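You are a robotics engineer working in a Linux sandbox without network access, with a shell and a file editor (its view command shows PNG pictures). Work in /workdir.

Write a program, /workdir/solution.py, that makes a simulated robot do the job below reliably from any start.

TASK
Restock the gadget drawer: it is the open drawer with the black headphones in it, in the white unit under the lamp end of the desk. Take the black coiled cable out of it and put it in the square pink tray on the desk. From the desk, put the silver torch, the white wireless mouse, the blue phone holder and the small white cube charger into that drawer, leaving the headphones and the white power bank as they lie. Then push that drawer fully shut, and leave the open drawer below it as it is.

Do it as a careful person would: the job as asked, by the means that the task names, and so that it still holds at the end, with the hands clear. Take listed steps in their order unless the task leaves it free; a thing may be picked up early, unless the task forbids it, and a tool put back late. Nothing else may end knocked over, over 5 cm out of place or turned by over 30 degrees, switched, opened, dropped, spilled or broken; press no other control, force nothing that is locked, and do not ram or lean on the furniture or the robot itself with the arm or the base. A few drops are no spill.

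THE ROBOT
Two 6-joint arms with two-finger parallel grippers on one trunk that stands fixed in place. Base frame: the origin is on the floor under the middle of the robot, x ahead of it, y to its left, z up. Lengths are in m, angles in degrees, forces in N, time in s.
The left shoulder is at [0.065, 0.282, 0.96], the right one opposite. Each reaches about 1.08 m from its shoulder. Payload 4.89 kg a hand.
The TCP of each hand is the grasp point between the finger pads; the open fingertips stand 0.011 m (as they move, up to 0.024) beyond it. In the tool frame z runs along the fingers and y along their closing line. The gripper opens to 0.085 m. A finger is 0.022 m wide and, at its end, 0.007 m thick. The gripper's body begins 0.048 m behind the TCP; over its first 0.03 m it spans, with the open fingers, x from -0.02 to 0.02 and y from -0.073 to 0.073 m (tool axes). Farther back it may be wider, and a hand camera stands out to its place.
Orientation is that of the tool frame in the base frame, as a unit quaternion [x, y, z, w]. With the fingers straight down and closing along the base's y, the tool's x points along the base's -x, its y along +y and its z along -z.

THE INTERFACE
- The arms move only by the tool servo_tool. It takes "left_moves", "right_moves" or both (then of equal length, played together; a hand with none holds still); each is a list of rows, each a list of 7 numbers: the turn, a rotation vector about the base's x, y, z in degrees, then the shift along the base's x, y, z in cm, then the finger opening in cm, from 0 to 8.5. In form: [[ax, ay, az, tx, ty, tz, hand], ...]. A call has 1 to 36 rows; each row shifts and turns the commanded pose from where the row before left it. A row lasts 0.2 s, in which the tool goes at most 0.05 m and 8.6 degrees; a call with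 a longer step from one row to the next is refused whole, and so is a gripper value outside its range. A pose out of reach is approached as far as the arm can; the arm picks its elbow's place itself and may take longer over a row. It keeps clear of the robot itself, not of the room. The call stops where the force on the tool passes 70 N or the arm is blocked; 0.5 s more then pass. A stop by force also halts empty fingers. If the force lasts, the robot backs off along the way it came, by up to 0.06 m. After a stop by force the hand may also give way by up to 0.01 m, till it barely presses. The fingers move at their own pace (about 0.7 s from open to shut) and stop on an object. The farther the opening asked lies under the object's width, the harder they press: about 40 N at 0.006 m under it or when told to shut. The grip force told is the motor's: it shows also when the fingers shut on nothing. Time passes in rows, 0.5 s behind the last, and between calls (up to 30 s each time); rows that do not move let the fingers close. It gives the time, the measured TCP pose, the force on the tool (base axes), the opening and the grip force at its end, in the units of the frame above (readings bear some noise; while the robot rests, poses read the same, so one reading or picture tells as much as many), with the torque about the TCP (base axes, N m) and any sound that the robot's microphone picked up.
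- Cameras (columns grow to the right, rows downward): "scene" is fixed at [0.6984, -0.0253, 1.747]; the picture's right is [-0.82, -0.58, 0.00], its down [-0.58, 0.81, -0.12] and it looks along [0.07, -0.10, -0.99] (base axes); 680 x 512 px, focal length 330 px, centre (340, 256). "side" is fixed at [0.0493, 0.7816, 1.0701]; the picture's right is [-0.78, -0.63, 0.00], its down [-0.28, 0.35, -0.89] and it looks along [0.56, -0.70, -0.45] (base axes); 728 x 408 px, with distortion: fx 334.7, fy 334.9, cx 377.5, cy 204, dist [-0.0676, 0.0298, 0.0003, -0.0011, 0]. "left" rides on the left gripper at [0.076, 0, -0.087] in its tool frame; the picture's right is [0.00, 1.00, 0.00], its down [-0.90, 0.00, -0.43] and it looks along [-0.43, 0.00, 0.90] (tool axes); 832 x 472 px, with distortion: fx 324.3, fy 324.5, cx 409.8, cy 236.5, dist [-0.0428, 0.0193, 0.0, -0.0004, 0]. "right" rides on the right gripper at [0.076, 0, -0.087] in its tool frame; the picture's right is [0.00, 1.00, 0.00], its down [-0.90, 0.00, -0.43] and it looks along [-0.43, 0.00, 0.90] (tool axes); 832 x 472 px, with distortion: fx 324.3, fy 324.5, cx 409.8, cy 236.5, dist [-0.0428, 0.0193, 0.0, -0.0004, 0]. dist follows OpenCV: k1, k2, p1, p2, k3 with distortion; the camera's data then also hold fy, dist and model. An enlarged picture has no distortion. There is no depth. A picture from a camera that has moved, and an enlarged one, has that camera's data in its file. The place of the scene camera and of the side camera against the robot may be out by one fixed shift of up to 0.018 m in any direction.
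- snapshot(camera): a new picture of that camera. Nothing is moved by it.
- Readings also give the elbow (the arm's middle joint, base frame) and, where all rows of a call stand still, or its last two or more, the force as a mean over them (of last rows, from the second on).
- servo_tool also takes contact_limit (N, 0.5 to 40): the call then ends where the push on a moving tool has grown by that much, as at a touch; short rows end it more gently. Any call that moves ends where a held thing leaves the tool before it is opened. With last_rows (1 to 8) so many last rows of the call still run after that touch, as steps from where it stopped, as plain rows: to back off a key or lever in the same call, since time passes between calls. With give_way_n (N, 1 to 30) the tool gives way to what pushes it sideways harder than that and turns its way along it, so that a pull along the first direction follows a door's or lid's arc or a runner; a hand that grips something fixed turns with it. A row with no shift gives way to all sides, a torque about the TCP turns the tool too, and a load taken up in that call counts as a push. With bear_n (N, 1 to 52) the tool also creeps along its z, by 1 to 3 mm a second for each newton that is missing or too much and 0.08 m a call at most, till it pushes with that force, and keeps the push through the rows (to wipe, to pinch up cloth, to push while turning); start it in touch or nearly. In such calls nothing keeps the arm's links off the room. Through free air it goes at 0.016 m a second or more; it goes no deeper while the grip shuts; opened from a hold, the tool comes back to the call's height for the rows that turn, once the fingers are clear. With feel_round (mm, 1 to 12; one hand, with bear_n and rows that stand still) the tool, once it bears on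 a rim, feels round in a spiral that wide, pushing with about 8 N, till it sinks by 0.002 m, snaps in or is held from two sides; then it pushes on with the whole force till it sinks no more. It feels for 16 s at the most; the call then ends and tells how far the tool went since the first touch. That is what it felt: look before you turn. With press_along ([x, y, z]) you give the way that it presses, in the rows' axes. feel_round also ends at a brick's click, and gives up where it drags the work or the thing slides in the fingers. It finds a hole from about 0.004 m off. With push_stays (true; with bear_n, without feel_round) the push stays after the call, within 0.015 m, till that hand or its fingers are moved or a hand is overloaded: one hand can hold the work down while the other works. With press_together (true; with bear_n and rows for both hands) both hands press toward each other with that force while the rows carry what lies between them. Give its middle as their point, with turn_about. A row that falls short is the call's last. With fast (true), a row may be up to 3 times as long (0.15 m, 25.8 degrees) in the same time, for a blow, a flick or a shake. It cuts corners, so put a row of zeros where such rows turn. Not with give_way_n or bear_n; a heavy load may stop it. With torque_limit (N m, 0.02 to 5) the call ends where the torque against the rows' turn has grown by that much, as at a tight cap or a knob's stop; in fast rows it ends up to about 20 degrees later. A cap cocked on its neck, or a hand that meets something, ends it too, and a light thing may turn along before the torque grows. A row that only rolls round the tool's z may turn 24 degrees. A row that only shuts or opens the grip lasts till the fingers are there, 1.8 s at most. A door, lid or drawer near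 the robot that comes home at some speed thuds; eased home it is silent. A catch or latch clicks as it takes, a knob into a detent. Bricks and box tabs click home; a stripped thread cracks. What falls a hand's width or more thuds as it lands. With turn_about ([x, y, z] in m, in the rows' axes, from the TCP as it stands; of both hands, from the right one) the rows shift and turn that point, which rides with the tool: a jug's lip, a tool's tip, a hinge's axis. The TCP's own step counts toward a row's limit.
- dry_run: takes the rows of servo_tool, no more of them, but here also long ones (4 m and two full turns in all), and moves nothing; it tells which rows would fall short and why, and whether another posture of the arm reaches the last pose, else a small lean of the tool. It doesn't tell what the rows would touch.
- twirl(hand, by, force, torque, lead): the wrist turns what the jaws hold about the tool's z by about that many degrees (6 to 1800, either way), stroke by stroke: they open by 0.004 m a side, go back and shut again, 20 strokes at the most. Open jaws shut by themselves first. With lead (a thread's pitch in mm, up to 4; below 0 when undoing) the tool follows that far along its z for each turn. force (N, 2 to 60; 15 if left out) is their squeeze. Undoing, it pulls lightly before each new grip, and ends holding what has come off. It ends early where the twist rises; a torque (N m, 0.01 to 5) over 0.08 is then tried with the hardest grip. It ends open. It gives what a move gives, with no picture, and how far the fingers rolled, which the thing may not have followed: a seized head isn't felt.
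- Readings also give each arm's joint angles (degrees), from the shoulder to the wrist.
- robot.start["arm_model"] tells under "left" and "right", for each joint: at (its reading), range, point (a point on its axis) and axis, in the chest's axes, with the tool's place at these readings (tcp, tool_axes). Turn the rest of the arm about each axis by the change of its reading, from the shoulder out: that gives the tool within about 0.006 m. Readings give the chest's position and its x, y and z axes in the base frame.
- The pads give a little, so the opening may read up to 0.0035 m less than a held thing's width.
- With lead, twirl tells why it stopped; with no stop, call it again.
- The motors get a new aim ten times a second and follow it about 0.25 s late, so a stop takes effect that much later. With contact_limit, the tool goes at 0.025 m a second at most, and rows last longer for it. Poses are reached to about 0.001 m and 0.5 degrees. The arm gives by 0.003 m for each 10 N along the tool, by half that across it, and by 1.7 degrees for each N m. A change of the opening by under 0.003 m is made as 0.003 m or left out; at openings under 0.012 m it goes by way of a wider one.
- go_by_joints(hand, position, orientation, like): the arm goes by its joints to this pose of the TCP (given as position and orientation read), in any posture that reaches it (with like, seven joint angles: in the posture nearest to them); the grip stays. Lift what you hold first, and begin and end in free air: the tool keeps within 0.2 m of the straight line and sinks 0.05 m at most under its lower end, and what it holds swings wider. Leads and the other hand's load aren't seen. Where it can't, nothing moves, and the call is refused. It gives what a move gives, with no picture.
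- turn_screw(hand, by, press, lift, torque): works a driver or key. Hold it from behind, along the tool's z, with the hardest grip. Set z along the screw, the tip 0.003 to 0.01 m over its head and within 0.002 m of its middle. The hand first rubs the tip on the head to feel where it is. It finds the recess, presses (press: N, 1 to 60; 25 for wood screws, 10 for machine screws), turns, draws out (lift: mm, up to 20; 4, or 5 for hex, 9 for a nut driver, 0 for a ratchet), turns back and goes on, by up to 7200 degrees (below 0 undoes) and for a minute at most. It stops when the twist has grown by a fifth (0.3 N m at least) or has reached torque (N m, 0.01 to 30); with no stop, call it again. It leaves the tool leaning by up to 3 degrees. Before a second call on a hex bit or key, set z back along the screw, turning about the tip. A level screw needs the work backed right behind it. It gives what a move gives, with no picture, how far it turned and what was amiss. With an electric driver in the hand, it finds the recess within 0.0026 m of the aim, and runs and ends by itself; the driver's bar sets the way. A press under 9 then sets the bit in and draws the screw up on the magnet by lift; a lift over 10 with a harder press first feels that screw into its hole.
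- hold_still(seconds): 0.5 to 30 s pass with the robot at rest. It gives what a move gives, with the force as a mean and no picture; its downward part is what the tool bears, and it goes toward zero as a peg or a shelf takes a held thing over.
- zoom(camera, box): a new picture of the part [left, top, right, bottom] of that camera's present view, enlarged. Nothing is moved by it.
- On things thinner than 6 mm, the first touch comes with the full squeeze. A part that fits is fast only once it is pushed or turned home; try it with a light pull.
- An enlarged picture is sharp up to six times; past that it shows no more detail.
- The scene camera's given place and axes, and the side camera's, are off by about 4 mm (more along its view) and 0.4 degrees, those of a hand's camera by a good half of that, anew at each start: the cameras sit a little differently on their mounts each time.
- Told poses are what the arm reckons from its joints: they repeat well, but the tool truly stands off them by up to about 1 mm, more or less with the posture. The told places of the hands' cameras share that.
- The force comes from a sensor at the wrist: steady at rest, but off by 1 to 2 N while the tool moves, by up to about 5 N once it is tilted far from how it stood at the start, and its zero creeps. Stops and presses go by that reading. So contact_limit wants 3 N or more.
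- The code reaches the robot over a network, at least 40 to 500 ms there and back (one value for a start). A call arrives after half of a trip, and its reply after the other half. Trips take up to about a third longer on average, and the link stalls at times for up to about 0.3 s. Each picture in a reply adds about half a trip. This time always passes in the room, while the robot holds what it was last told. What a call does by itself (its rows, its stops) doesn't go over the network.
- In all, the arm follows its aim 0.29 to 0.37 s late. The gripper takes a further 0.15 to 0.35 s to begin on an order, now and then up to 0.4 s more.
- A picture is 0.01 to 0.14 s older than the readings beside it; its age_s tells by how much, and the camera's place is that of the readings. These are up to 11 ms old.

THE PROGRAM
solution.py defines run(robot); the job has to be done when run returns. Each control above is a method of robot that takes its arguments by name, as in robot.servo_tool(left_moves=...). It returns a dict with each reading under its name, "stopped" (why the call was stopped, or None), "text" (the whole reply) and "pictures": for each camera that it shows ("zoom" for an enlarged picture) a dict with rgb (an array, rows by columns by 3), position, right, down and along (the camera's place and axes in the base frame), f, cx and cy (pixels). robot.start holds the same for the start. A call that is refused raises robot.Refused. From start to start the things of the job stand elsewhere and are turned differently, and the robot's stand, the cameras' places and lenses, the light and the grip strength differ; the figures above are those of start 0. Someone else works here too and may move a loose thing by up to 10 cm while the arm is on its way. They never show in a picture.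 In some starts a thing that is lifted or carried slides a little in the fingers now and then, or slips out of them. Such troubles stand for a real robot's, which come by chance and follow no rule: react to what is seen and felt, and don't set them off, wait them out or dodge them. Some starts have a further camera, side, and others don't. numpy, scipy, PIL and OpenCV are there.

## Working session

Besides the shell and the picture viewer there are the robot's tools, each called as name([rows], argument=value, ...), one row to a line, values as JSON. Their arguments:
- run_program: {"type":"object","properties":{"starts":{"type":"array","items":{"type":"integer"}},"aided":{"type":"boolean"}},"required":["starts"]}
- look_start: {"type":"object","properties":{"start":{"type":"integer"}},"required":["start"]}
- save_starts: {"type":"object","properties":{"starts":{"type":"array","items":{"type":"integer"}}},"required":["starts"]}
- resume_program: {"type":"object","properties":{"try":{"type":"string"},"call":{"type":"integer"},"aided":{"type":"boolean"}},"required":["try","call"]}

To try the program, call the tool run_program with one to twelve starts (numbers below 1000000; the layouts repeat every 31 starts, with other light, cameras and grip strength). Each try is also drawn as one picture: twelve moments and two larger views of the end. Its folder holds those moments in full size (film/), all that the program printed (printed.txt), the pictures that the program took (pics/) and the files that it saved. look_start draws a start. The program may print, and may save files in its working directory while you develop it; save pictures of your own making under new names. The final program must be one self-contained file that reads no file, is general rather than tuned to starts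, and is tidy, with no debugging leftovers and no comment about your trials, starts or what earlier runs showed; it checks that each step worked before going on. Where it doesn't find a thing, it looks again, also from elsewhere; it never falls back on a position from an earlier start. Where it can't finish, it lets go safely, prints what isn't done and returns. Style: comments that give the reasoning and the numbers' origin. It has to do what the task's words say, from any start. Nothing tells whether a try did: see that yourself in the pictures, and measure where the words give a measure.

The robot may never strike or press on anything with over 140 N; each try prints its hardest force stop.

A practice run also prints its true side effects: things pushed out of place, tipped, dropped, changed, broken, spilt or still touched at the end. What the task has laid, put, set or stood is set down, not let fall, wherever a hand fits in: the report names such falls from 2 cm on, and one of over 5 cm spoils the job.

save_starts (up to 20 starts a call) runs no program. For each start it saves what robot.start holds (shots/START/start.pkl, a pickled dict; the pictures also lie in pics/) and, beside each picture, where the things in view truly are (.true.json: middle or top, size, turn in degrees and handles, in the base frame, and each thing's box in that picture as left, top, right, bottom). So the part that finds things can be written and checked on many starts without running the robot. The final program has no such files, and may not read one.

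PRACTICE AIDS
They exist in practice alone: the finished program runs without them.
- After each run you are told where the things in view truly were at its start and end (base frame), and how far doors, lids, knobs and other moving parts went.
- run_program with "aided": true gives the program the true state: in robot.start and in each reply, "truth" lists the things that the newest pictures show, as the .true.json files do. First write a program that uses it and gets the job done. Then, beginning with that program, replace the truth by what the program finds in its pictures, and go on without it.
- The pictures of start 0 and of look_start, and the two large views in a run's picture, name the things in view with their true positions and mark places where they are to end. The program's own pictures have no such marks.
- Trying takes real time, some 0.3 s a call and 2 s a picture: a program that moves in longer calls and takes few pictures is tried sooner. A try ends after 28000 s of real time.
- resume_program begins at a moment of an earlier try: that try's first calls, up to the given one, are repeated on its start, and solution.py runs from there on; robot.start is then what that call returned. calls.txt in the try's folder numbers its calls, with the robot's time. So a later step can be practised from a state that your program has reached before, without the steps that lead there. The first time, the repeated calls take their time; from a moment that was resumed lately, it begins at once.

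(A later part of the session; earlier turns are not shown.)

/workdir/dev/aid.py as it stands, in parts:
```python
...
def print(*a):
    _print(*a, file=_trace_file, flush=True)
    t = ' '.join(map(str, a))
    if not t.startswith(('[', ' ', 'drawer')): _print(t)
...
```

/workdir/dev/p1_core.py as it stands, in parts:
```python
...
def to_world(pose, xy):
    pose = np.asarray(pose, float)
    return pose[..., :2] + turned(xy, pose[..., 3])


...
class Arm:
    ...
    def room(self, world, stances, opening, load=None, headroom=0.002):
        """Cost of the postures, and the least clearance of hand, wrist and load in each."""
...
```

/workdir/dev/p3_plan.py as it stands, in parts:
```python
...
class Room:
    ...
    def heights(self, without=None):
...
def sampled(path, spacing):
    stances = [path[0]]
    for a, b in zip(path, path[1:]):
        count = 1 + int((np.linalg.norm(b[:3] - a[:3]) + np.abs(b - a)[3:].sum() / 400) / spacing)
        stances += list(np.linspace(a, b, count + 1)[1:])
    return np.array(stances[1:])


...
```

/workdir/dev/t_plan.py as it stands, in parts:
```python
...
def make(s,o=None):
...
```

```bash
cd /workdir; cat dev/p3_plan.py
```

```text
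# ----------------------------------------------------------------------------------------------
# Planning: how to take a thing, where to lay it, and the way between
# ----------------------------------------------------------------------------------------------
HOVER = 0.12                  # from here the hand's camera sees all of the thing under it
TIP_GAP = 0.004               # left under the fingertips: twice the error of heights and poses
LEAST_ROOM = 0.002            # one cell of the height map
RELEASE = 0.012               # the fingers open by this much to let go


class Room:
    """What the pictures have shown so far."""

    def __init__(self):
        self.drawer = None    # the drawer's frame
        self.desk = None      # the same axes, at the desk's edge
        self.poses = {}
        self.clutter = np.zeros(HeightMap.SHAPE, np.float32)      # heights of all other things

    def heights(self, without=None):
        world = HeightMap()
        np.maximum(world.height, self.clutter, out=world.height)
        world.add(self.desk, rectangle(0, 1, -2, 2), DESK_Z)
        world.add(self.drawer, rectangle(0, FRONT_THICK, -FRONT_HALF, FRONT_HALF), FRONT_Z)
        for side in (-1, 1):
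            world.add(self.drawer, rectangle(0, 1, side * INNER_HALF, side * OUTER_HALF), WALL_Z)
        for name, pose in self.poses.items():
            thing = THINGS[name]
            if name == TRAY:
                inner = thing.outline - np.sign(thing.outline) * TRAY_WALL
                world.add(pose, np.vstack([thing.outline, thing.outline[:1], inner, inner[:1]]),
                          pose[2] + thing.height)
            elif name != without:
                world.add(pose, thing.outline, pose[2] + thing.height)
        return world

    def is_home(self, name):
        """Whether the thing was last seen lying wholly on the floor of its place."""
        pose = self.poses.get(name)
        if pose is None:
            return False
        outline = to_world(pose, THINGS[name].outline)
        if name == CABLE:
            inside = abs(to_local(self.poses[TRAY], outline)) < TRAY_HALF
            return inside.all() and pose[2] < DESK_Z + 2 * TRAY_FLOOR
        x, y = to_local(self.drawer, outline).T
        return pose[2] < DRAWER_Z + 0.005 and x.min() > 0 and abs(y).max() < OUTER_HALF


def tightness(room):
    """Cost of little clearance: none from 12 mm on, well over what the cameras may be out by."""
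    return np.where(room < LEAST_ROOM, np.inf, (np.maximum(0, 0.012 - room) / 0.004) ** 2)


@dataclass
class Grasp:
    name: str
    pose: np.ndarray          # of the thing when the hand has this stance
    stance: np.ndarray
    width: float
    opening: float
    cost: float

    @property
    def level(self):
        """The stance without its roll: the pads stand the thing square between them."""
        return self.stance * [1, 1, 1, 1, 1, 0]

    def stances_for(self, poses):
        """The stances that bring the held thing to these poses."""
        poses = np.asarray(poses, float)
        stances = np.tile(self.level, poses.shape[:-1] + (1,))
        stances[..., :2] = to_world(poses, to_local(self.pose, self.stance))
        stances[..., 2:4] += poses[..., 2:4] - self.pose[2:4]
        return stances

    @property
    def load(self):
        """The thing's outline in the tool frame, as high as the fingertips."""
        outline = to_world(self.pose, along_outline(THINGS[self.name].outline, 0.008))
        return (at_height(outline, self.pose[2] + TIP_GAP) - self.stance[:3]) @ tool_axes(self.level)


def grasps(arm, name, pose, world, each=3):
    """The best few ways to take the thing by each hold and from each side, cheapest first."""
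    thing, found = THINGS[name], []
    rolls = np.arange(-thing.most_roll, thing.most_roll + 1, 7)
    for hold, flip in itertools.product(thing.holds, (0, 180)):
        angles = grid([pose[3] + hold.turn + flip], np.arange(-35, 36, 7), rolls)
        point = np.r_[to_world(pose, hold.point[:2]), pose[2] + hold.point[2]]
        aims = np.c_[np.tile(point, (len(angles), 1)), angles]
        up = tool_axes(aims)[:, 2]
        options = []
        for spare in (0.024, 0.017, 0.011):
            opening = min(hold.width + spare, 0.085)
            tips = np.vstack([hand_balls(opening), hand_balls(hold.width)])[:, :3]
            lowest = hold.point[2] + (up @ tips.T).min(1)
            stances = backed(aims, (lowest - TIP_GAP) / up[:, 2])
            way_in = [backed(stances, by) for by in (0, 0.015, 0.03, HOVER)]
            cost, room = arm.room(world, np.stack(way_in + [raised(stances, 0.04)]), opening)
            room[0] = np.minimum(room[0], 2 * arm.room(world, stances, hold.width)[1])
            cost = (cost.max(0) + tightness(room.min(0)) + tightness(spare / 2) + hold.cost
                    + (angles[:, 1] / 25) ** 2 + (angles[:, 2] / 8) ** 2)
            options.append((cost, stances, np.full(len(cost), opening)))
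        cost, stances, opening = map(np.concatenate, zip(*options))
        pitches = set()
        for k in np.argsort(cost)[:np.isfinite(cost).sum()]:
            # Other pitches matter later, in reaching the place where the thing is laid.
            if all(abs(stances[k, 4] - pitch) > 10 for pitch in pitches) and len(pitches) < each:
                pitches.add(stances[k, 4])
                found.append(Grasp(name, pose, stances[k], hold.width, opening[k], cost[k]))
    return sorted(found, key=lambda grasp: grasp.cost)


def free_poses(name, frame, local, world, cost, most=1200):
    """Of poses given in a frame, those where the thing has room, with their costs."""
    poses = np.c_[to_world(frame, local[:, :2]), np.full(len(local), frame[2]),
                  local[:, 2] + frame[3]]
    outline = along_outline(THINGS[name].outline, 0.008)
    points = to_world(poses[:, None], np.vstack([outline, outline[::3] / 2]))
    room = world.clearance(at_height(points, frame[2] + TRAY_FLOOR / 2)).min(1)
    cost = cost + tightness(room) - 20 * np.minimum(room, 0.025)
    best = np.argsort(cost)[:min(most, np.isfinite(cost).sum())]
    return poses[best], cost[best]


def home_poses(name, room, world):
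    if name == CABLE:
        steps = np.arange(-0.02, 0.0201, 0.002)
        local = grid(steps, steps, np.arange(0, 360, 6.0))
        tray = room.poses[TRAY] + [0, 0, TRAY_FLOOR, 0]
        return free_poses(name, tray, local, world, 0.0)
    # Lying along the drawer's travel, the torch cannot roll when the drawer is pushed.
    local = grid(np.arange(0.04, 0.32, 0.006), np.arange(-0.12, 0.121, 0.006), [0, 90, 180, 270])
    cost = (np.linalg.norm(local[:, :2] - THINGS[name].slot, axis=1) / 0.04
            + (local[:, 2] % 180 > 0) * {TORCH: 5.0, MOUSE: 1.0}.get(name, 0.0))
    return free_poses(name, room.drawer, local, world, cost)


def relay_poses(name, room, world, giver, taker):
    """Free places on the desk where one arm can lay the thing and the other can take it."""
    local = grid(np.arange(0.03, 0.26, 0.01), np.arange(-0.55, 0.1, 0.01), np.arange(0, 360, 20.0))
    outline = turned(THINGS[name].outline, local[:, 2:])
    local = local[local[:, 0] + outline[..., 0].min(1) > 0.012]          # all of it on the desk
    places = to_world(room.desk, local[:, :2])
    reach = np.max([np.linalg.norm(places - arm.shoulder[:2], axis=1) for arm in (giver, taker)], 0)
    cost = np.maximum(0, reach - 0.85) / 0.04 + np.maximum(0, 0.08 - local[:, 0]) / 0.03
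    poses, cost = free_poses(name, room.desk, local, world, cost, 600)
    hold = THINGS[name].holds[0]
    points = at_height(to_world(poses, hold.point[:2]), DESK_Z + tip_reach(hold.width) + TIP_GAP)
    taking = np.full(len(poses), np.inf)
    for flip, pitch in itertools.product((0, 180), (-28, -14, 0, 14, 28)):
        stances = np.c_[points, poses[:, 3] + hold.turn + flip, np.tile([pitch, 0], (len(poses), 1))]
        posture, space = taker.room(world, stances, min(hold.width + 0.024, 0.085))
        taking = np.minimum(taking, posture + tightness(space) + (pitch / 25) ** 2)
    best = np.argsort(cost + taking)[:np.isfinite(taking).sum()]
    return poses[best], (cost + taking)[best]


def placings(arm, grasp, targets, world):
    """Cost of laying the held thing at each of the target poses."""
    poses, cost = targets
    stances = grasp.stances_for(poses)
    posture, room = arm.room(world, np.stack([stances, raised(stances, 0.07)]),
                             grasp.width + RELEASE)
    return cost + posture.max(0) + tightness(room.min(0))


def routes(arm, room, start, goal, levels):
    """Ways from one stance to another, the lowest first: up, across and down.

    The hand leaves and enters the drawer in a shaft far enough out for the wrist to pass the
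    desk's edge, and crosses the edge over the drawer, so a load is never over the floor.
    """
    start, goal = arm.unwound(start), arm.unwound(goal)
    over_walls = FRONT_Z + 0.09

    def at(stance, z, xy=None):
        return np.r_[stance[:2] if xy is None else xy, z, stance[3:]]

    low = [stance[2] < DESK_Z for stance in (start, goal)]
    if all(low):
        yield [start, goal]
        yield [start, at(start, max(start[2], over_walls)), at(goal, max(goal[2], over_walls)), goal]
    for level, out in itertools.product(levels, (None, 0.21, 0.16, 0.12)[:1 + 3 * any(low)]):
        legs = []
        for stance, is_low in zip((start, goal), low):
            if is_low:
                shaft = stance[:2] if out is None else to_world(room.desk, [-out, 0.03])
                z = max(stance[2], over_walls)
                legs.append([stance, at(stance, z), at(stance, z, shaft), at(stance, level, shaft)])
            else:
                rise = max(0.0, level - stance[2])
                legs.append([stance, backed(stance, rise / -tool_axes(stance)[2, 2])])
        a, b = legs[0][-1], legs[1][-1]
        middle = (a + b) / 2
        x, y = to_local(room.desk, middle)
        if any(low):
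            y = np.clip(to_local(room.desk, b if low[0] else a)[1], -0.06, 0.06)
            x = 0.06
        # Upright, and if need be drawn back, a hand can turn where a leaning one lacks the reach.
        for upright, back in [(False, max(x, 0.1)), (False, x), (True, x), (True, min(x, 0.06))]:
            via = np.r_[to_world(room.desk, [back, y]), middle[2:4], middle[4:] * (not upright)]
            yield legs[0] + [via] + legs[1][::-1]


def sampled(path, spacing):
    stances = [path[0]]
    for a, b in zip(path, path[1:]):
        count = 1 + int((np.linalg.norm(b[:3] - a[:3]) + np.abs(b - a)[3:].sum() / 400) / spacing)
        stances += list(np.linspace(a, b, count + 1)[1:])
    return np.array(stances[1:])


def is_clear(arm, world, path, opening, load=None):
    """Whether all of a path is in reach, with 15 mm round the hand once it is on its way."""
    stances = sampled(path, 0.015)
    cost, room = arm.room(world, stances, opening, load, headroom=0.015)
    # Straight over its ends the way is as free as the ends are, and those are checked apart.
    at_ends = np.any([(np.linalg.norm(stances[:, :2] - end[:2], axis=1) < 0.02)
                      & (abs(stances[:, 3:] - end[3:]).sum(1) < 6) & (stances[:, 2] < end[2] + 0.15)
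                      for end in (path[0], path[-1])], 0)
    return np.isfinite(cost).all() and (at_ends | (room > 0.015)).all()


def route(arm, room, world, start, goal, held=None, accept=lambda path: True):
    """The first clear way. A load is carried low, just over the things on the desk."""
    opening, load = (held.width, held.load) if held else (arm.opening, None)
    for path in routes(arm, room, start, goal, (0.815, 0.85, 0.92, 1.02)[held is None:]):
        if is_clear(arm, world, path, opening, load) and accept(path):
            return path
    return None


def transfers(arm, name, pose, targets, world):
    """(cost, grasp, target) for moving a thing with one arm, cheapest first."""
    found = []
    for grasp in grasps(arm, name, pose, world):
        # A hand that has come to look keeps its stance unless another is clearly better.
        turn = abs(arm.unwound(grasp.stance) - arm.stance)[3:].sum()
        cost = grasp.cost + min(turn / 30, 1.5)
        if not len(targets[0]) or found and cost + targets[1][0] > min(found)[0] + 3:
            continue
        costs = cost + placings(arm, grasp, targets, world)
        if np.isfinite(costs.min()):
            found.append((costs.min(), len(found), grasp, targets[0][costs.argmin()]))
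    return [(cost, grasp, target) for cost, _, grasp, target in sorted(found)]


def lifted(arm, grasp, world):
    """The stance just after the pick: up, and a little away from whatever the thing lay against."""
    shifts = np.vstack([[0, 0], circle(0, 0, 0.006, 8)])
    stances = raised(grasp.stance, 0.006) + np.c_[shifts, np.zeros((len(shifts), 4))]
    cost, room = arm.room(world, stances, grasp.width, grasp.load)
    return stances[np.argmin(cost - 1000 * np.minimum(room, 0.006))]
```

```bash
cd /workdir; cat dev/p4_job.py
```

```text
# ----------------------------------------------------------------------------------------------
# The job
# ----------------------------------------------------------------------------------------------
TOUCH = 4.0                   # N: over the 1 to 2 N that the wrist sensor is off by in motion
ATTEMPTS = 10                 # for each thing; a relay, a slip or a moved thing each use up one
LOOK_Z = 1.02                 # the fingertips then pass over the bottle, the tallest thing


class Job:
    def __init__(self, robot):
        self.link = Link(robot)
        self.left, self.right = self.arms = Arm("left", self.link), Arm("right", self.link)
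        self.room = Room()
        self.eyes = Eyes(self.link, self.room)
        self.failed_grasps = []
        self.drawer_shut = False

    # Moving ---------------------------------------------------------------------------------
    def travel(self, arm, goal, held=None):
        path = route(arm, self.room, self.room.heights(), arm.stance, goal, held, arm.can_follow)
        if path is None:
            raise Stuck(f"the {arm.name} hand has no clear way")
        self.move(arm, path[1:], held, 0.028 if held else 0.045)

    def move(self, arm, path, held=None, step=0.045):
        done = arm.follow(path, step)
        self.check_grip(arm, held)
        if not done:
            raise Stuck(f"the {arm.name} hand was stopped on its way")

    def check_grip(self, arm, held):
        if held and not arm.grips():
            raise Stuck(f"the {THINGS[held.name].title} slipped out of the fingers")

    def park(self, arm):
        goal = np.array([0.45, 1.3 * arm.shoulder[1], 1.0, 0, 0, 0])
        if np.linalg.norm(arm.stance[:3] - goal[:3]) > 0.01:
            self.travel(arm, goal)

    def make_room_for(self, arm):
        self.park(self.right if arm is self.left else self.left)

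    # Looking --------------------------------------------------------------------------------
    def views_from(self, arm, stances):
        """Pictures from those of the stances that the hand can get to."""
        self.make_room_for(arm)
        arm.opening = 0.085
        views = []
        for stance in stances:
            try:
                self.travel(arm, stance)
            except Stuck:
                continue
            views.append(self.eyes.look(arm))
        return views

    def find_furniture(self):
        """From high over where the robot faces, so no knowledge of the room is needed."""
        views = self.eyes.start_views()
        for x, y, pitch in [(0.60, 0.25, -22), (0.68, 0.25, 0), (0.62, 0.10, -10), (0.62, 0.40, -10)]:
            self.move(self.left, [np.array([x, y, LOOK_Z, 0, pitch, 0])])
            views.append(self.eyes.look(self.left))
            if pitch > -20 and self.eyes.find_furniture(views):
                return
        raise Stuck("the desk and its open drawer were not found")

    def survey_desk(self, ahead=0.05, pitch=15):
        """Both cameras see the whole desk, at a slant: from straight above, it glares."""
        views = []
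        for arm, places in ((self.left, (0.05, -0.17, -0.38)), (self.right, (-0.3, -0.55, -0.77))):
            stances = [np.r_[to_world(self.room.desk, [ahead, y]), LOOK_Z, self.room.desk[3], pitch, 0]
                       for y in places]
            views += self.views_from(arm, stances)
        self.eyes.survey_desk(views)

    def survey_drawer(self, side=0.0):
        stances = [np.r_[to_world(self.room.drawer, [x, side]), z, self.room.drawer[3], pitch, 0]
                   for x, z, pitch in [(0.24, 0.72, -22), (0.22, 0.55, -15)]]
        self.eyes.survey_drawer(self.views_from(self.left, stances))

    def search(self, name, near=None):
        """Looks for a thing first where it was last known to be, then everywhere, twice over."""
        surveys = [self.survey_desk, self.survey_drawer]
        if near is not None and to_local(self.room.desk, near)[0] < 0:
            surveys.reverse()
        for survey in surveys + [lambda: self.survey_desk(0.12, 5), lambda: self.survey_drawer(0.06),
                                 lambda: self.survey_desk(-0.02, 25)]:
            if name in self.room.poses:
                return
            survey()
        if name not in self.room.poses:
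            raise Lost(f"the {THINGS[name].title} was not found")

    # Taking and laying ----------------------------------------------------------------------
    def targets(self, arm, name, world):
        """Only the left arm reaches into the drawer; the right one lays things where it can."""
        if arm is self.left:
            return home_poses(name, self.room, world)
        return relay_poses(name, self.room, world, self.right, self.left)

    def plan(self, name):
        world, pose = self.room.heights(name), self.room.poses[name]
        options = []
        for arm, extra in ((self.left, 0.0), (self.right, 5.0)):
            if not options or options[0][0] > extra:
                options += [(cost + extra + 4 * self.failures_like(grasp), arm, grasp, target)
                            for cost, grasp, target
                            in transfers(arm, name, pose, self.targets(arm, name, world), world)]
                options.sort(key=lambda option: option[0])
        for _, arm, grasp, target in options:
            if route(arm, self.room, world, raised(grasp.stance, 0.05),
                     raised(grasp.stances_for(target), 0.055), grasp):
                return arm, grasp
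        raise Stuck(f"neither arm can take the {THINGS[name].title} where it lies")

    def failures_like(self, grasp):
        return sum(np.linalg.norm(stance[:3] - grasp.stance[:3]) < 0.012
                   and abs(wrap(stance - grasp.stance)[3:]).sum() < 20
                   for stance in self.failed_grasps)

    def approach(self, name):
        """Brings a hand just over the thing, planning anew as long as it is seen elsewhere."""
        arm, grasp = self.plan(name)
        for _ in range(5):
            self.failed_grasps.append(grasp.stance)
            self.make_room_for(arm)
            arm.opening = 0.085
            self.travel(arm, backed(grasp.stance, HOVER))
            self.look_again(arm, name)
            self.failed_grasps.pop()
            came, (arm, grasp) = arm, self.plan(name)
            change = abs(arm.unwound(backed(grasp.stance, HOVER)) - came.stance)
            if arm is came and change[:3].max() < 0.04 and change[3:].max() < 20:
                # A last look from just over it shows whether it has been moved meanwhile.
                arm.opening = grasp.opening
                self.move(arm, [backed(grasp.stance, THINGS[name].height + 0.02)], step=0.03)
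                if self.eyes.still_there(name, self.eyes.look(arm)):
                    return arm, grasp
                self.move(arm, [backed(grasp.stance, HOVER)])
        raise Stuck(f"the {THINGS[name].title} is not seen twice in one place")

    def look_again(self, arm, name):
        self.eyes.update(self.eyes.look(arm), name)
        if name not in self.room.poses:
            raise Stuck(f"the {THINGS[name].title} is not where it was")

    def take(self, name):
        arm, grasp = self.approach(name)
        self.failed_grasps.append(grasp.stance)
        arm.follow([grasp.stance], 0.004, contact_limit=TOUCH)
        if np.linalg.norm(arm.stance[:3] - grasp.stance[:3]) > 0.005:
            raise Stuck(f"the fingers met something on their way to the {THINGS[name].title}")
        arm.set_opening(grasp.width - 0.013)
        if not -0.006 < arm.reading("gripper_width") - grasp.width < 0.005:
            raise Stuck(f"the fingers did not close on the {THINGS[name].title} as they should")
        self.failed_grasps.pop()
        grasp.stance = arm.stance
        del self.room.poses[name]
        clear = lifted(arm, grasp, self.room.heights())
        self.move(arm, [clear, raised(clear, 0.044)], grasp, step=0.015)
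        return arm, grasp

    def lay(self, arm, held):
        """Sets the held thing down by touch; where it meets something too high, tries beside."""
        blocked, looked = [], False
        for _ in range(8):
            world = self.room.heights()
            poses, cost = self.targets(arm, held.name, world)
            for pose in blocked:
                apart = np.linalg.norm(poses[:, :2] - pose[:2], axis=1)
                cost = cost + 6 * (apart < (0.005 if held.name == CABLE else 0.025))
            turn = abs(wrap(held.stances_for(poses)[:, 3] - arm.stance[3]))
            cost = placings(arm, held, (poses, cost + looked * np.minimum(turn / 30, 1.5)), world)
            if not np.isfinite(cost).any():
                break
            target = poses[cost.argmin()]
            stance = held.stances_for(target)
            above = raised(stance, 0.055)
            change = abs(arm.unwound(above) - arm.stance)
            if not looked or change[:3].max() > 0.04 or change[3:].max() > 20:
                self.travel(arm, above, held)
                self.eyes.update_holding(self.eyes.look(arm, held), held)
                looked = True
                continue
            self.move(arm, [above, raised(stance, 0.04)], held, step=0.02)
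            arm.follow([raised(stance, -0.006)], 0.004, contact_limit=TOUCH)
            self.check_grip(arm, held)
            # It may have slid down in the fingers, but not by as much as any obstacle is high.
            if arm.stance[2] - stance[2] < 0.011:
                self.release(arm, held, target)
                return
            blocked.append(target)
            looked = False
        raise Stuck(f"no free place was found for the {THINGS[held.name].title}")

    def release(self, arm, held, target):
        stance = arm.stance
        arm.set_opening(arm.reading("gripper_width") + RELEASE)
        self.room.poses[held.name] = target
        self.move(arm, [raised(stance, 0.05)], step=0.015)
        self.move(arm, [backed(raised(stance, 0.05), HOVER - 0.04)])
        self.eyes.confirm(self.eyes.look(arm), held.name)

    def let_go(self):
        """Leaves both hands empty and clear; what one still holds is set down under it."""
        for arm in self.arms:
            start = arm.stance
            if arm.grips():
                over_desk = to_local(self.room.desk, start)[0] > 0
                floor = (DESK_Z if over_desk else DRAWER_Z) + 0.02
                arm.follow([raised(start, floor - start[2])], 0.005, contact_limit=TOUCH)
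            if arm.opening < 0.085:
                arm.set_opening(max(arm.opening, arm.reading("gripper_width")) + RELEASE)
                height = arm.stance[2] - (DESK_Z if start[2] > DESK_Z else DRAWER_Z)
                arm.follow([raised(arm.stance, max(0.0, 0.11 - height))], 0.02)

    def bring(self, name):
        """Brings a thing to its place, and says whether it was seen or felt to lie there."""
        near = None
        for _ in range(ATTEMPTS):
            arm = None
            try:
                for needed in (name, TRAY)[:1 + (name == CABLE)]:
                    self.search(needed, near)
                if self.room.is_home(name):
                    break
                near = self.room.poses[name]
                arm, held = self.take(name)
                self.lay(arm, held)
            except Lost as trouble:
                print(trouble)
                break
            except Stuck as trouble:
                print(f"{trouble}; trying again")
                near = near if arm is None else arm.stance
                self.let_go()
                self.room.poses.pop(name, None)
        return self.room.is_home(name)

    # Shutting the drawer --------------------------------------------------------------------
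    def shut_drawer(self):
        arm, drawer = self.left, self.room.drawer
        shut = to_local(drawer, self.room.desk)[0] + OVERHANG        # where its face ends up

        def at(x, z, pitch, y=0.0):
            return np.r_[to_world(drawer, [x, y]), z, drawer[3], pitch, 0]

        # The wrist has to stay off the robot's own plate, so the hand comes down leaning back.
        self.make_room_for(arm)
        arm.opening = 0.0
        world = self.room.heights()
        self.travel(arm, at(min(0.15, shut - 0.17), 0.53, -15))
        for gap, y, pitch in itertools.product((0.05, 0.04, 0.03), (0, -0.07, -0.13), (-15, -30, -40)):
            path = [arm.stance, at(0.08, 0.49, pitch, y), at(-gap, 0.47, pitch, y),
                    at(-gap, 0.41, pitch, y), at(-gap - 0.005, 0.385, pitch / 2, y),
                    at(-gap, 0.385, 0)]
            if arm.room(world, sampled(path, 0.004), 0.0)[1].min() > 0.006 and arm.can_follow(path):
                self.move(arm, path[1:], step=0.03)
                break
        else:
            raise Stuck("the hand cannot get in front of the drawer")
        # The side of the fingers pushes until the wrist nears the desk, then their tips do.
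        side, tips = 0.011, 0.025
        self.move(arm, [at(0.0, 0.385, 0)], step=0.004)
        self.move(arm, [at(shut - 0.15 - side, 0.385, 0)], step=0.01)
        self.move(arm, [at(shut - 0.20, 0.385, 0), at(shut - 0.20, 0.36, 45)], step=0.02)
        self.move(arm, [at(shut - 0.165, 0.36, 45)], step=0.005)
        self.move(arm, [at(shut - tips - 0.03, 0.36, 45)], step=0.01)
        # Eased home, and pressed harder only if it stops short of the unit's face.
        for push in (15, 30, 40):
            arm.follow([at(shut - tips + 0.015, 0.36, 45)], 0.0012, contact_limit=push)
            self.drawer_shut = to_local(drawer, arm.stance)[0] + tips > shut - 0.005
            if self.drawer_shut:
                break
        self.move(arm, [at(shut - 0.16, 0.40, 45), at(shut - 0.19, 0.56, 0)], step=0.03)
        self.drawer_shut &= self.eyes.sees_drawer_shut(self.eyes.look(arm))

    # All of it ------------------------------------------------------------------------------
    def work(self):
        self.find_furniture()
        self.survey_desk()
        self.survey_drawer()
        for name in (CABLE, *GADGETS):
            self.bring(name)
        # A thing that was in the way may be gone by now, and one laid down may have been moved.
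        self.eyes.confirm_all(self.views_from(self.left, [
            np.r_[to_world(self.room.desk, [0.05, -0.3]), LOOK_Z, self.room.desk[3], 15, 0],
            np.r_[to_world(self.room.drawer, [0.22, 0]), 0.6, self.room.drawer[3], -15, 0]]))
        if all([self.bring(name) for name in (CABLE, *GADGETS)]):
            self.shut_drawer()

    def undone(self):
        places = {name: "pink tray" if name == CABLE else "drawer" for name in (CABLE, *GADGETS)}
        return ([f"the {THINGS[name].title} is not in the {place}"
                 for name, place in places.items() if not self.room.is_home(name)]
                + ["the drawer is not shut"] * (not self.drawer_shut))


def run(robot):
    job = Job(robot)
    try:
        job.work()
        for arm in job.arms:
            job.park(arm)
    except (Stuck, robot.Refused) as trouble:
        print(f"Giving up: {trouble}")
        if job.room.desk is not None:
            job.let_go()
    undone = job.undone()
    print("Not done: " + "; ".join(undone) if undone else "The drawer is restocked and shut.")
```

```bash
cd /workdir; cat dev/p2_vision.py dev/aid.py dev/build.py dev/ds.py dev/u.py dev/t_push.py
```

```text
class View:
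    def __init__(self, picture):
        self.picture = picture


class Eyes:
    def __init__(self, link, room):
        self.link, self.room = link, room

    def start_views(self):
        return []

    def look(self, arm, held=None):
        return View(self.link.robot.snapshot(camera=arm.name)["pictures"][arm.name])


# ============================ dev only: logging and truth ============================
import pickle as _pk, sys as _sys
_print = print; _trace_file = open('trace.txt', 'w')
def print(*a):
    _print(*a, file=_trace_file, flush=True)
    t = ' '.join(map(str, a))
    if not t.startswith(('[', ' ', 'drawer')): _print(t)
np.set_printoptions(suppress=True, linewidth=200, precision=4)
_N = {CABLE:'coiled cable',TORCH:'torch',MOUSE:'white wireless mouse',HOLDER:'blue phone holder',CHARGER:'small white charger',TRAY:'pink tray',MUG:'mug',BOTTLE:'water bottle',HEADPHONES:'headphones',POWER_BANK:'power bank'}
def _things(reply):
    t = reply.get('truth')
    if t is None: return {}
    t = t['things'] if isinstance(t, dict) else t
    return {x['name']: x for x in t if 'centre' in x}
def _pose(T, name):
    t = T.get(_N[name])
    if t is None: return None
    yaw = t['yaw'] + {TRAY: 90, POWER_BANK: 90, HEADPHONES: 90}.get(name, 0)
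    z = t['foot_top_z'][0]
    for s in (DRAWER_Z, DESK_Z, DESK_Z + TRAY_FLOOR):
        if abs(z - s) < 0.0021: z = s
    return np.array([*t['centre'][:2], z, yaw], float)

class _Robot:
    """counts calls, keeps the last snapshot's truth"""
    def __init__(s, robot):
        s._r, s.start, s.Refused, s.n, s.last = robot, robot.start, robot.Refused, 0, None
    def __getattr__(s, k):
        f = getattr(s._r, k)
        def call(**a):
            s.n += 1
            r = f(**a); s.last = r
            if k == 'servo_tool' and (r['stopped'] and 'as much as was asked' not in r['stopped'] or 'heard' in r['text'] or 'out of reach' in r['text']):
                h = 'left' if 'left_moves' in a else 'right'
                print(f'   [{s.n}] t={r["clock"]} {h} at', r[h+'_position'], 'F', r[h+'_force'], 'w', r[h+'_gripper_width'], '|', str(r['stopped'])[:95], [l for l in r['text'].split('\n') if 'heard' in l or 'out of reach' in l])
            if k == 'dry_run' and 'fall short' in r['text']: print(f'   [{s.n}] dry:', r['text'][:200].replace('\n', ' '))
            return r
        return call

_LOG = []
_look0 = Eyes.look
def _look(self, arm, held=None, **k):
    view = _look0(self, arm, held, **k)
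    rb = self.link.robot
    view.T = _things(rb.last)
    f = _sys._getframe(1); chain = []
    while f and len(chain) < 3:
        chain.append(f.f_code.co_name); f = f.f_back
    names = [v for v in (_sys._getframe(1).f_locals.get('name'), getattr(_sys._getframe(1).f_locals.get('held'), 'name', None)) if v]
    _LOG.append(dict(n=rb.n, arm=arm.name, chain=chain, name=names[0] if names else None, truth=view.T, stance=arm.stance, width=arm.reading('gripper_width'),
        held=None if held is None else dict(name=held.name, pose=held.pose.copy(), stance=held.stance.copy(), width=held.width),
        state={k: v for k, v in self.link.state.items() if k not in ('pictures', 'truth', 'text', 'arm_model')},
        poses={k: v.copy() for k, v in self.room.poses.items()}, drawer=self.room.drawer, desk=self.room.desk))
    return view
Eyes.look = _look

def _trace(cls, name, show=lambda r: ''):
    f = getattr(cls, name)
    def g(self, *a, **k):
        r = f(self, *a, **k)
        print(f'[{self.link.robot.n}] t={self.link.state["clock"]} {name}', *[x for x in a if isinstance(x, str)], show(r))
        return r
    setattr(cls, name, g)
_g = lambda r: f'{r[0].name} stance {r[1].stance[:3].round(3)} {r[1].stance[3:].round()} open {r[1].opening:.3f} w {r[1].width} cost {r[1].cost:.1f} gripw {r[0].reading("gripper_width")}'
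_trace(Job, 'take', _g); _trace(Job, 'bring', str); _trace(Job, 'shut_drawer')


if _AID:
    def _see(self, views, names):
        for name in names:
            for view in views[::-1]:
                p = _pose(view.T, name)
                if p is not None:
                    old = self.room.poses.get(name)
                    if old is not None and (np.linalg.norm(old[:3] - p[:3]) > 0.004 or abs(wrap(old[3] - p[3])) > 5):
                        print('      seen elsewhere:', name, old, '->', p, 'tilt', view.T[_N[name]]['tilt'])
                    if view.T[_N[name]]['tilt'] > 5: print('      TILTED', name, view.T[_N[name]])
                    self.room.poses[name] = p
                    break
    def _ff(self, views):
        d = views[-2].T['left unit middle drawer']
        x, y = d['centre'][0] - 0.608 + d['now'] - 0.41, d['centre'][1]
        self.room.desk = np.array([0.74 + x, y, DESK_Z, 0.]); self.room.drawer = np.array([0.75 + x - d['now'], y, DRAWER_Z, 0.])
        w = HeightMap(); o4 = np.array([x, y - .25, 0, 0])
        w.add(np.array([.87,.19,0,-20])+o4,rectangle(-.07,.07,-.012,.012),DESK_Z+.03)
        w.add(np.array([.84,.33,0,8])+o4,rectangle(-.04,.04,-.04,.04),DESK_Z+.03)
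        w.add(np.array([1.085,-.45,0,0])+o4,rectangle(-.04,.04,-.06,.06),DESK_Z+.03)
        w.add(np.array([1.02,0,0,0])+o4,rectangle(0,.4,-.35,.2),DESK_Z+.004)
        self.room.clutter = w.height
        print('drawer', self.room.drawer, d['now'])
        return True
    def _still(self, name, view):
        p, old = _pose(view.T, name), self.room.poses[name]
        ok = p is not None and np.linalg.norm(p[:2] - old[:2]) < 0.004 and abs(wrap(p[3] - old[3])) < 6
        if not ok: print('      moved after the hover look:', name, old, p)
        return ok
    def _hold(self, view, held):
        _see(self, [view], [n for n in _N if n != held.name])
        arm = [a for a in ('left', 'right') if a == _LOG[-1]['arm']][0]
        st, t = _LOG[-1]['stance'], view.T.get(_N[held.name])
        if t is None: print('      held thing not in truth'); return
        now = np.array([*t['centre'][:2], t['centre'][2] - t['size'][2] / 2, t['yaw']])
        exp = np.r_[st[:2] - turned(held.stance[:2] - held.pose[:2], st[3] - held.stance[3]), st[2] - held.stance[2] + held.pose[2], held.pose[3] + st[3] - held.stance[3]]
        d = now - exp; d[3] = wrap(d[3])
        if abs(d[:3]).max() > 0.002 or abs(d[3]) > 3 or t['tilt'] > 3: print('      in hand off by', d, 'tilt', t['tilt'])
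        if held.name == CABLE: held.pose, held.stance = np.r_[now[:2], exp[2], now[3]], st.copy()
    def _upd(self, view, name):
        if _pose(view.T, name) is None: self.room.poses.pop(name, None)
        _see(self, [view], _N)
    Eyes.find_furniture = _ff
    Eyes.survey_desk = Eyes.survey_drawer = Eyes.confirm_all = lambda self, views: _see(self, views, _N)
    Eyes.update = _upd
    Eyes.confirm = lambda self, view, name: _see(self, [view], _N)
    Eyes.still_there = _still
    Eyes.update_holding = _hold
    Eyes.sees_drawer_shut = lambda self, view: print('drawer now', [(k, v['now']) for k, v in view.T.items() if 'now' in v]) or True

_run0 = run
def run(robot):
    try:
        _run0(_Robot(robot))
    finally:
        _pk.dump(_LOG, open('log.pkl', 'wb'))
import sys
mode=sys.argv[1]
s=''.join(open(f'/workdir/dev/{p}.py').read() for p in ('p1_core','p2_vision','p3_plan','p4_job'))
if mode!='final': s+=f'\n_AID={mode=="aid"}\n'+open('/workdir/dev/aid.py').read()
compile(s,'solution.py','exec')
open(sys.argv[2] if sys.argv[2:] else '/workdir/solution.py','w').write(s)
print(mode,len(s.split('\n')),'lines')
"""dataset access: looks of a run, with picture files"""
import pickle, glob, os, re, numpy as np, json, cv2
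def looks(run):
    run=run if run.startswith('/') else '/workdir/runs/'+run
    L=pickle.load(open(run+'/log.pkl','rb'))
    F=[f for f in sorted(glob.glob(run+'/pics/*.png'),key=lambda f:int(os.path.basename(f).split('_')[0])) if not os.path.basename(f).startswith('000')]
    assert len(F)>=len(L),(run,len(F),len(L))
    for l,f in zip(L,F):
        l['file']=f; l['kind']=l['chain'][1] if l['chain'][0]=='views_from' else l['chain'][0]; l['run']=os.path.basename(run)
    return L
def picture(f):
    c=json.load(open(f.replace('.png','.json')))
    c['rgb']=cv2.imread(f)[...,::-1].copy()
    return c
if __name__=='__main__':
    import sys; from mont import mont
    out,cols,w,kinds=sys.argv[1],int(sys.argv[2]),int(sys.argv[3]),sys.argv[4].split(',')
    L=[l for r in sys.argv[5:] for l in looks(r) if l['kind'] in kinds or f"{l['kind']}:{l['name']}" in kinds or str(l['n']) in kinds]
    mont([l['file'] for l in L],out,cols,w,[f"{l['run'][4:]} {l['n']} {l['kind']} {l['name'] or ''}" for l in L])
import numpy as np, cv2, json, pickle, sys
sys.path.insert(0,'/workdir/dev')
from summ import truth
from mont import mont
def load(path):
    c=json.load(open(path.replace('.png','.json')))
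    for k in ('position','right','down','along'): c[k]=np.array(c[k])
    c['rgb']=cv2.imread(path)[...,::-1].copy()
    return c
def proj(c,P):
    d=np.asarray(P,float)-c['position']; z=d@c['along']; x=d@c['right']/z; y=d@c['down']/z
    k=c.get('dist',[0]*5); r2=x*x+y*y; m=1+k[0]*r2+k[1]*r2*r2
    xx=x*m+2*k[2]*x*y+k[3]*(r2+2*x*x); yy=y*m+k[2]*(r2+2*y*y)+2*k[3]*x*y
    return np.stack([c['cx']+c['f']*xx, c['cy']+c.get('fy',c['f'])*yy],-1)
def ray(c,uv):
    K=np.array([[c['f'],0,c['cx']],[0,c.get('fy',c['f']),c['cy']],[0,0,1.]])
    n=cv2.undistortPoints(np.array(uv,float).reshape(-1,1,2),K,np.array(c.get('dist',[0]*5),float)).reshape(-1,2)
    return n[:,:1]*c['right']+n[:,1:]*c['down']+c['along']
def onz(c,uv,z):
    r=ray(c,uv); return c['position']+r*((z-c['position'][2])/r[:,2:])
def tri(obs):
    A=np.zeros((3,3)); b=np.zeros(3)
    for c,uv,*o in obs:
        r=ray(c,uv)[0]; r/=np.linalg.norm(r); M=np.eye(3)-np.outer(r,r); p=c['position']-(np.array(o[0]) if o else 0)
        A+=M; b+=M@p
    return np.linalg.solve(A,b)
def ortho(c,z,x0,x1,y0,y1,res=0.001,grid=0.05):
    X,Y=np.meshgrid(np.arange(x0,x1,res),np.arange(y0,y1,res),indexing='ij')
    uv=proj(c,np.stack([X,Y,np.full_like(X,z)],-1)).astype(np.float32)
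    im=cv2.remap(c['rgb'][...,::-1].copy(),uv[...,0],uv[...,1],cv2.INTER_CUBIC)
    if grid:
        for x in np.arange(np.ceil(x0/grid)*grid,x1,grid):
            i=int(round((x-x0)/res)); im[i:i+1,::3]=(255,0,0); cv2.putText(im,f'{x:.2f}',(0,i-2),0,0.35,(0,0,255),1)
        for y in np.arange(np.ceil(y0/grid)*grid,y1,grid):
            j=int(round((y-y0)/res)); im[::3,j:j+1]=(255,0,0); cv2.putText(im,f'{y:.2f}',(j+1,10),0,0.35,(0,0,255),1)
    return im
def off(s):
    dr=truth(s)['left unit middle drawer']['centre']; return np.array([dr[0]-0.608,dr[1]-0.25,0])
def local(c,pose,z,hx,hy,res=0.0002,grid=0.01):
    """picture laid on plane z in the thing's frame: x right, y up"""
    U,V=np.meshgrid(np.arange(-hx,hx,res),np.arange(hy,-hy,-res))
    a=np.radians(pose[2]); X=pose[0]+U*np.cos(a)-V*np.sin(a); Y=pose[1]+U*np.sin(a)+V*np.cos(a)
    uv=proj(c,np.stack([X,Y,np.full_like(X,z)],-1)).astype(np.float32)
    im=cv2.remap(c['rgb'][...,::-1].copy(),uv[...,0],uv[...,1],cv2.INTER_CUBIC)
    if grid:
        for x in np.arange(-np.floor(hx/grid)*grid,hx,grid):
            j=int(round((x+hx)/res)); im[::4,j:j+1]=(255,0,0); cv2.putText(im,f'{x*1000:.0f}',(j+1,10),0,0.35,(0,0,255),1)
        for y in np.arange(-np.floor(hy/grid)*grid,hy,grid):
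            i=int(round((hy-y)/res)); im[i:i+1,::4]=(255,0,0); cv2.putText(im,f'{y*1000:.0f}',(0,i-2),0,0.35,(0,0,255),1)
    return im
exec(open('/workdir/dev/t_plan.py').read().split("if __name__")[0])
for ox in (-0.1,-0.05,0,0.05):
  for oy in (-.05,0,.05):
    job=make(0,np.array([ox,oy,0])); arm=job.left; drawer=job.room.drawer; world=job.room.heights(); ok=[]
    def at(x, z, pitch, y=0.0): return np.r_[to_world(drawer, [x, y]), z, drawer[3], pitch, 0]
    for gap, y, pitch in itertools.product((0.05, 0.04, 0.03), (0, -0.07, -0.13), (-15, -30, -40)):
        path = [at(.15,.53,-15), at(0.08, 0.49, pitch, y), at(-gap, 0.47, pitch, y),at(-gap, 0.41, pitch, y), at(-gap - 0.005, 0.385, pitch / 2, y),at(-gap, 0.385, 0)]
        st=sampled(path,.004); c,r=arm.room(world,st,0.0)
        if r.min()>.006: ok.append((gap,y,pitch,round(float(r.min()),3)))
        elif ox==-.1 and oy==0 and y==0 and pitch<-20: print(gap,pitch,st[r.argmin()].round(3),c[r.argmin()])
    print(ox,oy,len(ok),ok[:4])
```

```bash
cd /workdir/dev; cat t_plan.py; cat > t_push.py <<'E'
exec(open('/workdir/dev/t_plan.py').read().split("if __name__")[0])
for ox in (-0.12,-0.1,-0.05,0,0.05):
  for oy in (-.05,0,.05,.08):
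    job=make(0,np.array([ox,oy,0])); arm=job.left; drawer=job.room.drawer; world=job.room.heights(); ok=[]
    def at(x, z, pitch, y=0.0): return np.r_[to_world(drawer, [x, y]), z, drawer[3], pitch, 0]
    for gap, y, pitch in itertools.product((0.05, 0.04, 0.03), (0, -0.07, -0.13,-.19,.07,.13), (-15, -30, -40,-55)):
        path = [at(.15,.53,-15), at(0.08, 0.49, pitch, y), at(-gap, 0.47, pitch, y),at(-gap, 0.41, pitch, y), at(-gap - 0.005, 0.385, pitch / 2, y),at(-gap, 0.385, 0)]
        st=sampled(path,.004); c,r=arm.room(world,st,0.0)
        if r.min()>.006: ok.append((gap,y,pitch,round(float(r.min()),3)))
        elif ox==-.1 and oy==.05 and y in(0,-.13) and pitch<-20 and gap==.03: print('   ',gap,y,pitch,st[r.argmin()].round(3),c[r.argmin()],r.min())
    print(ox,oy,len(ok),ok[:4])
E
python3 t_push.py
```

```text
import sys,time; sys.path.insert(0,'/workdir/dev')
import pickle, numpy; numpy.set_printoptions(suppress=True,linewidth=200)
for f in ('p1_core','p2_vision','p3_plan','p4_job'): exec(open(f'/workdir/dev/{f}.py').read())
from u import truth, off
N={CABLE:'coiled cable',TORCH:'torch',MOUSE:'white wireless mouse',HOLDER:'blue phone holder',CHARGER:'small white charger',TRAY:'pink tray',MUG:'mug',BOTTLE:'water bottle'}
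def make(s,o=None):
    class R: start=pickle.load(open(f'/workdir/shots/{s}/start.pkl','rb'))
    job=Job(R); room=job.room
    T=truth(s); o0=off(s); o=o0 if o is None else o; o4=np.r_[o,0]
    room.drawer=np.array([.34,.25,DRAWER_Z,0])+o4; room.desk=np.array([.74,.25,DESK_Z,0])+o4
    for k,n in N.items():
        t=T.get(n) or {'centre':np.array(truth(0)[n]['centre'])+o0,'yaw':-90}
        room.poses[k]=np.array([*(t['centre']+o-o0)[:2],DRAWER_Z if k==CABLE else DESK_Z,t['yaw']+(90 if k==TRAY else 0)])
    room.poses[HEADPHONES]=np.array([.70,.25,DRAWER_Z,0])+o4; room.poses[POWER_BANK]=np.array([.47,.17,DRAWER_Z,3])+o4
    w=HeightMap()
    w.add(np.array([.87,.19,0,-20])+o4,rectangle(-.07,.07,-.012,.012),DESK_Z+.03)
    w.add(np.array([.84,.33,0,8])+o4,rectangle(-.04,.04,-.04,.04),DESK_Z+.03)
    w.add(np.array([1.085,-.45,0,0])+o4,rectangle(-.04,.04,-.06,.06),DESK_Z+.03)
    w.add(np.array([1.02,0,0,0])+o4,rectangle(0,.4,-.35,.2),DESK_Z+.004)
    room.clutter=w.height
    return job
def play(job,tag):
    room=job.room
    for name in (CABLE,)+GADGETS:
        for hop in range(3):
            try: arm,g=job.plan(name)
            except Stuck as e: print(tag,'FAIL',e,room.poses[name].round(3)); room.poses.pop(name); break
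            p0=room.poses.pop(name); world=room.heights(); tg=job.targets(arm,name,world); c=placings(arm,g,tg,world); t=tg[0][c.argmin()]
            r=route(arm,room,world,raised(g.stance,.05),raised(g.stances_for(t),.055),g)
            print(tag,'%-8s%s cost %.1f grasp %.1f'%(name,arm.name[0],g.cost+c.min(),g.cost),g.stance[3:].round(),'open %.3f w %.3f'%(g.opening,g.width),'->',(t-np.r_[room.drawer[:2]-[.34,.25],0,0]).round(3),'NOROUTE' if r is None else 'top %.2f'%max(p[2] for p in r))
            room.poses[name]=t
            if arm.name=='left': break
if __name__=='__main__':
  for s in (map(int,sys.argv[1:]) if sys.argv[1:] else range(31)): play(make(s),s)
-0.12 -0.05 4 [(0.05, -0.07, -40, 0.006), (0.05, -0.13, -40, 0.006), (0.05, -0.19, -40, 0.019), (0.04, -0.19, -40, 0.01)]
-0.12 0 0 []
-0.12 0.05 0 []
-0.12 0.08 0 []
-0.1 -0.05 11 [(0.05, 0, -40, 0.006), (0.05, -0.07, -40, 0.006), (0.05, -0.13, -30, 0.018), (0.05, -0.13, -40, 0.006)]
-0.1 0 8 [(0.05, -0.07, -40, 0.006), (0.05, -0.13, -40, 0.006), (0.05, -0.19, -30, 0.024), (0.05, -0.19, -40, 0.017)]
    0.03 0 -30 [  0.207   0.3     0.393   0.    -19.688   0.   ] 0.0 0.0
    0.03 0 -40 [  0.209   0.3     0.405   0.    -35.789   0.   ] 0.0 0.0
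    0.03 0 -55 [  0.208   0.3     0.402   0.    -45.833   0.   ] 0.0 0.0
    0.03 -0.13 -30 [  0.207   0.17    0.393   0.    -19.688   0.   ] 0.0 0.0
    0.03 -0.13 -40 [  0.209   0.17    0.405   0.    -35.789   0.   ] 0.0 0.0
    0.03 -0.13 -55 [  0.208   0.17    0.402   0.    -45.833   0.   ] 0.0 0.0
-0.1 0.05 0 []
-0.1 0.08 0 []
-0.05 -0.05 23 [(0.05, 0, -30, 0.018), (0.05, 0, -40, 0.006), (0.05, -0.07, -30, 0.018), (0.05, -0.07, -40, 0.006)]
-0.05 0 20 [(0.05, 0, -30, 0.018), (0.05, 0, -40, 0.006), (0.05, -0.07, -30, 0.018), (0.05, -0.07, -40, 0.006)]
-0.05 0.05 17 [(0.05, 0, -30, 0.018), (0.05, 0, -40, 0.006), (0.05, -0.07, -30, 0.018), (0.05, -0.07, -40, 0.006)]
-0.05 0.08 7 [(0.04, 0, -30, 0.008), (0.04, -0.07, -30, 0.008), (0.04, -0.13, -30, 0.008), (0.04, -0.19, -30, 0.014)]
0 -0.05 37 [(0.05, 0, -15, 0.028), (0.05, 0, -30, 0.018), (0.05, 0, -40, 0.006), (0.05, -0.07, -15, 0.028)]
0 0 35 [(0.05, 0, -15, 0.028), (0.05, 0, -30, 0.018), (0.05, 0, -40, 0.006), (0.05, -0.07, -15, 0.028)]
0 0.05 32 [(0.05, 0, -15, 0.028), (0.05, 0, -30, 0.018), (0.05, 0, -40, 0.006), (0.05, -0.07, -15, 0.028)]
0 0.08 31 [(0.05, 0, -15, 0.028), (0.05, 0, -30, 0.018), (0.05, 0, -40, 0.006), (0.05, -0.07, -15, 0.028)]
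0.05 -0.05 37 [(0.05, 0, -15, 0.028), (0.05, 0, -30, 0.018), (0.05, 0, -40, 0.006), (0.05, -0.07, -15, 0.028)]
0.05 0 37 [(0.05, 0, -15, 0.028), (0.05, 0, -30, 0.018), (0.05, 0, -40, 0.006), (0.05, -0.07, -15, 0.028)]
0.05 0.05 37 [(0.05, 0, -15, 0.028), (0.05, 0, -30, 0.018), (0.05, 0, -40, 0.006), (0.05, -0.07, -15, 0.028)]
0.05 0.08 37 [(0.05, 0, -15, 0.028), (0.05, 0, -30, 0.018), (0.05, 0, -40, 0.006), (0.05, -0.07, -15, 0.028)]
```

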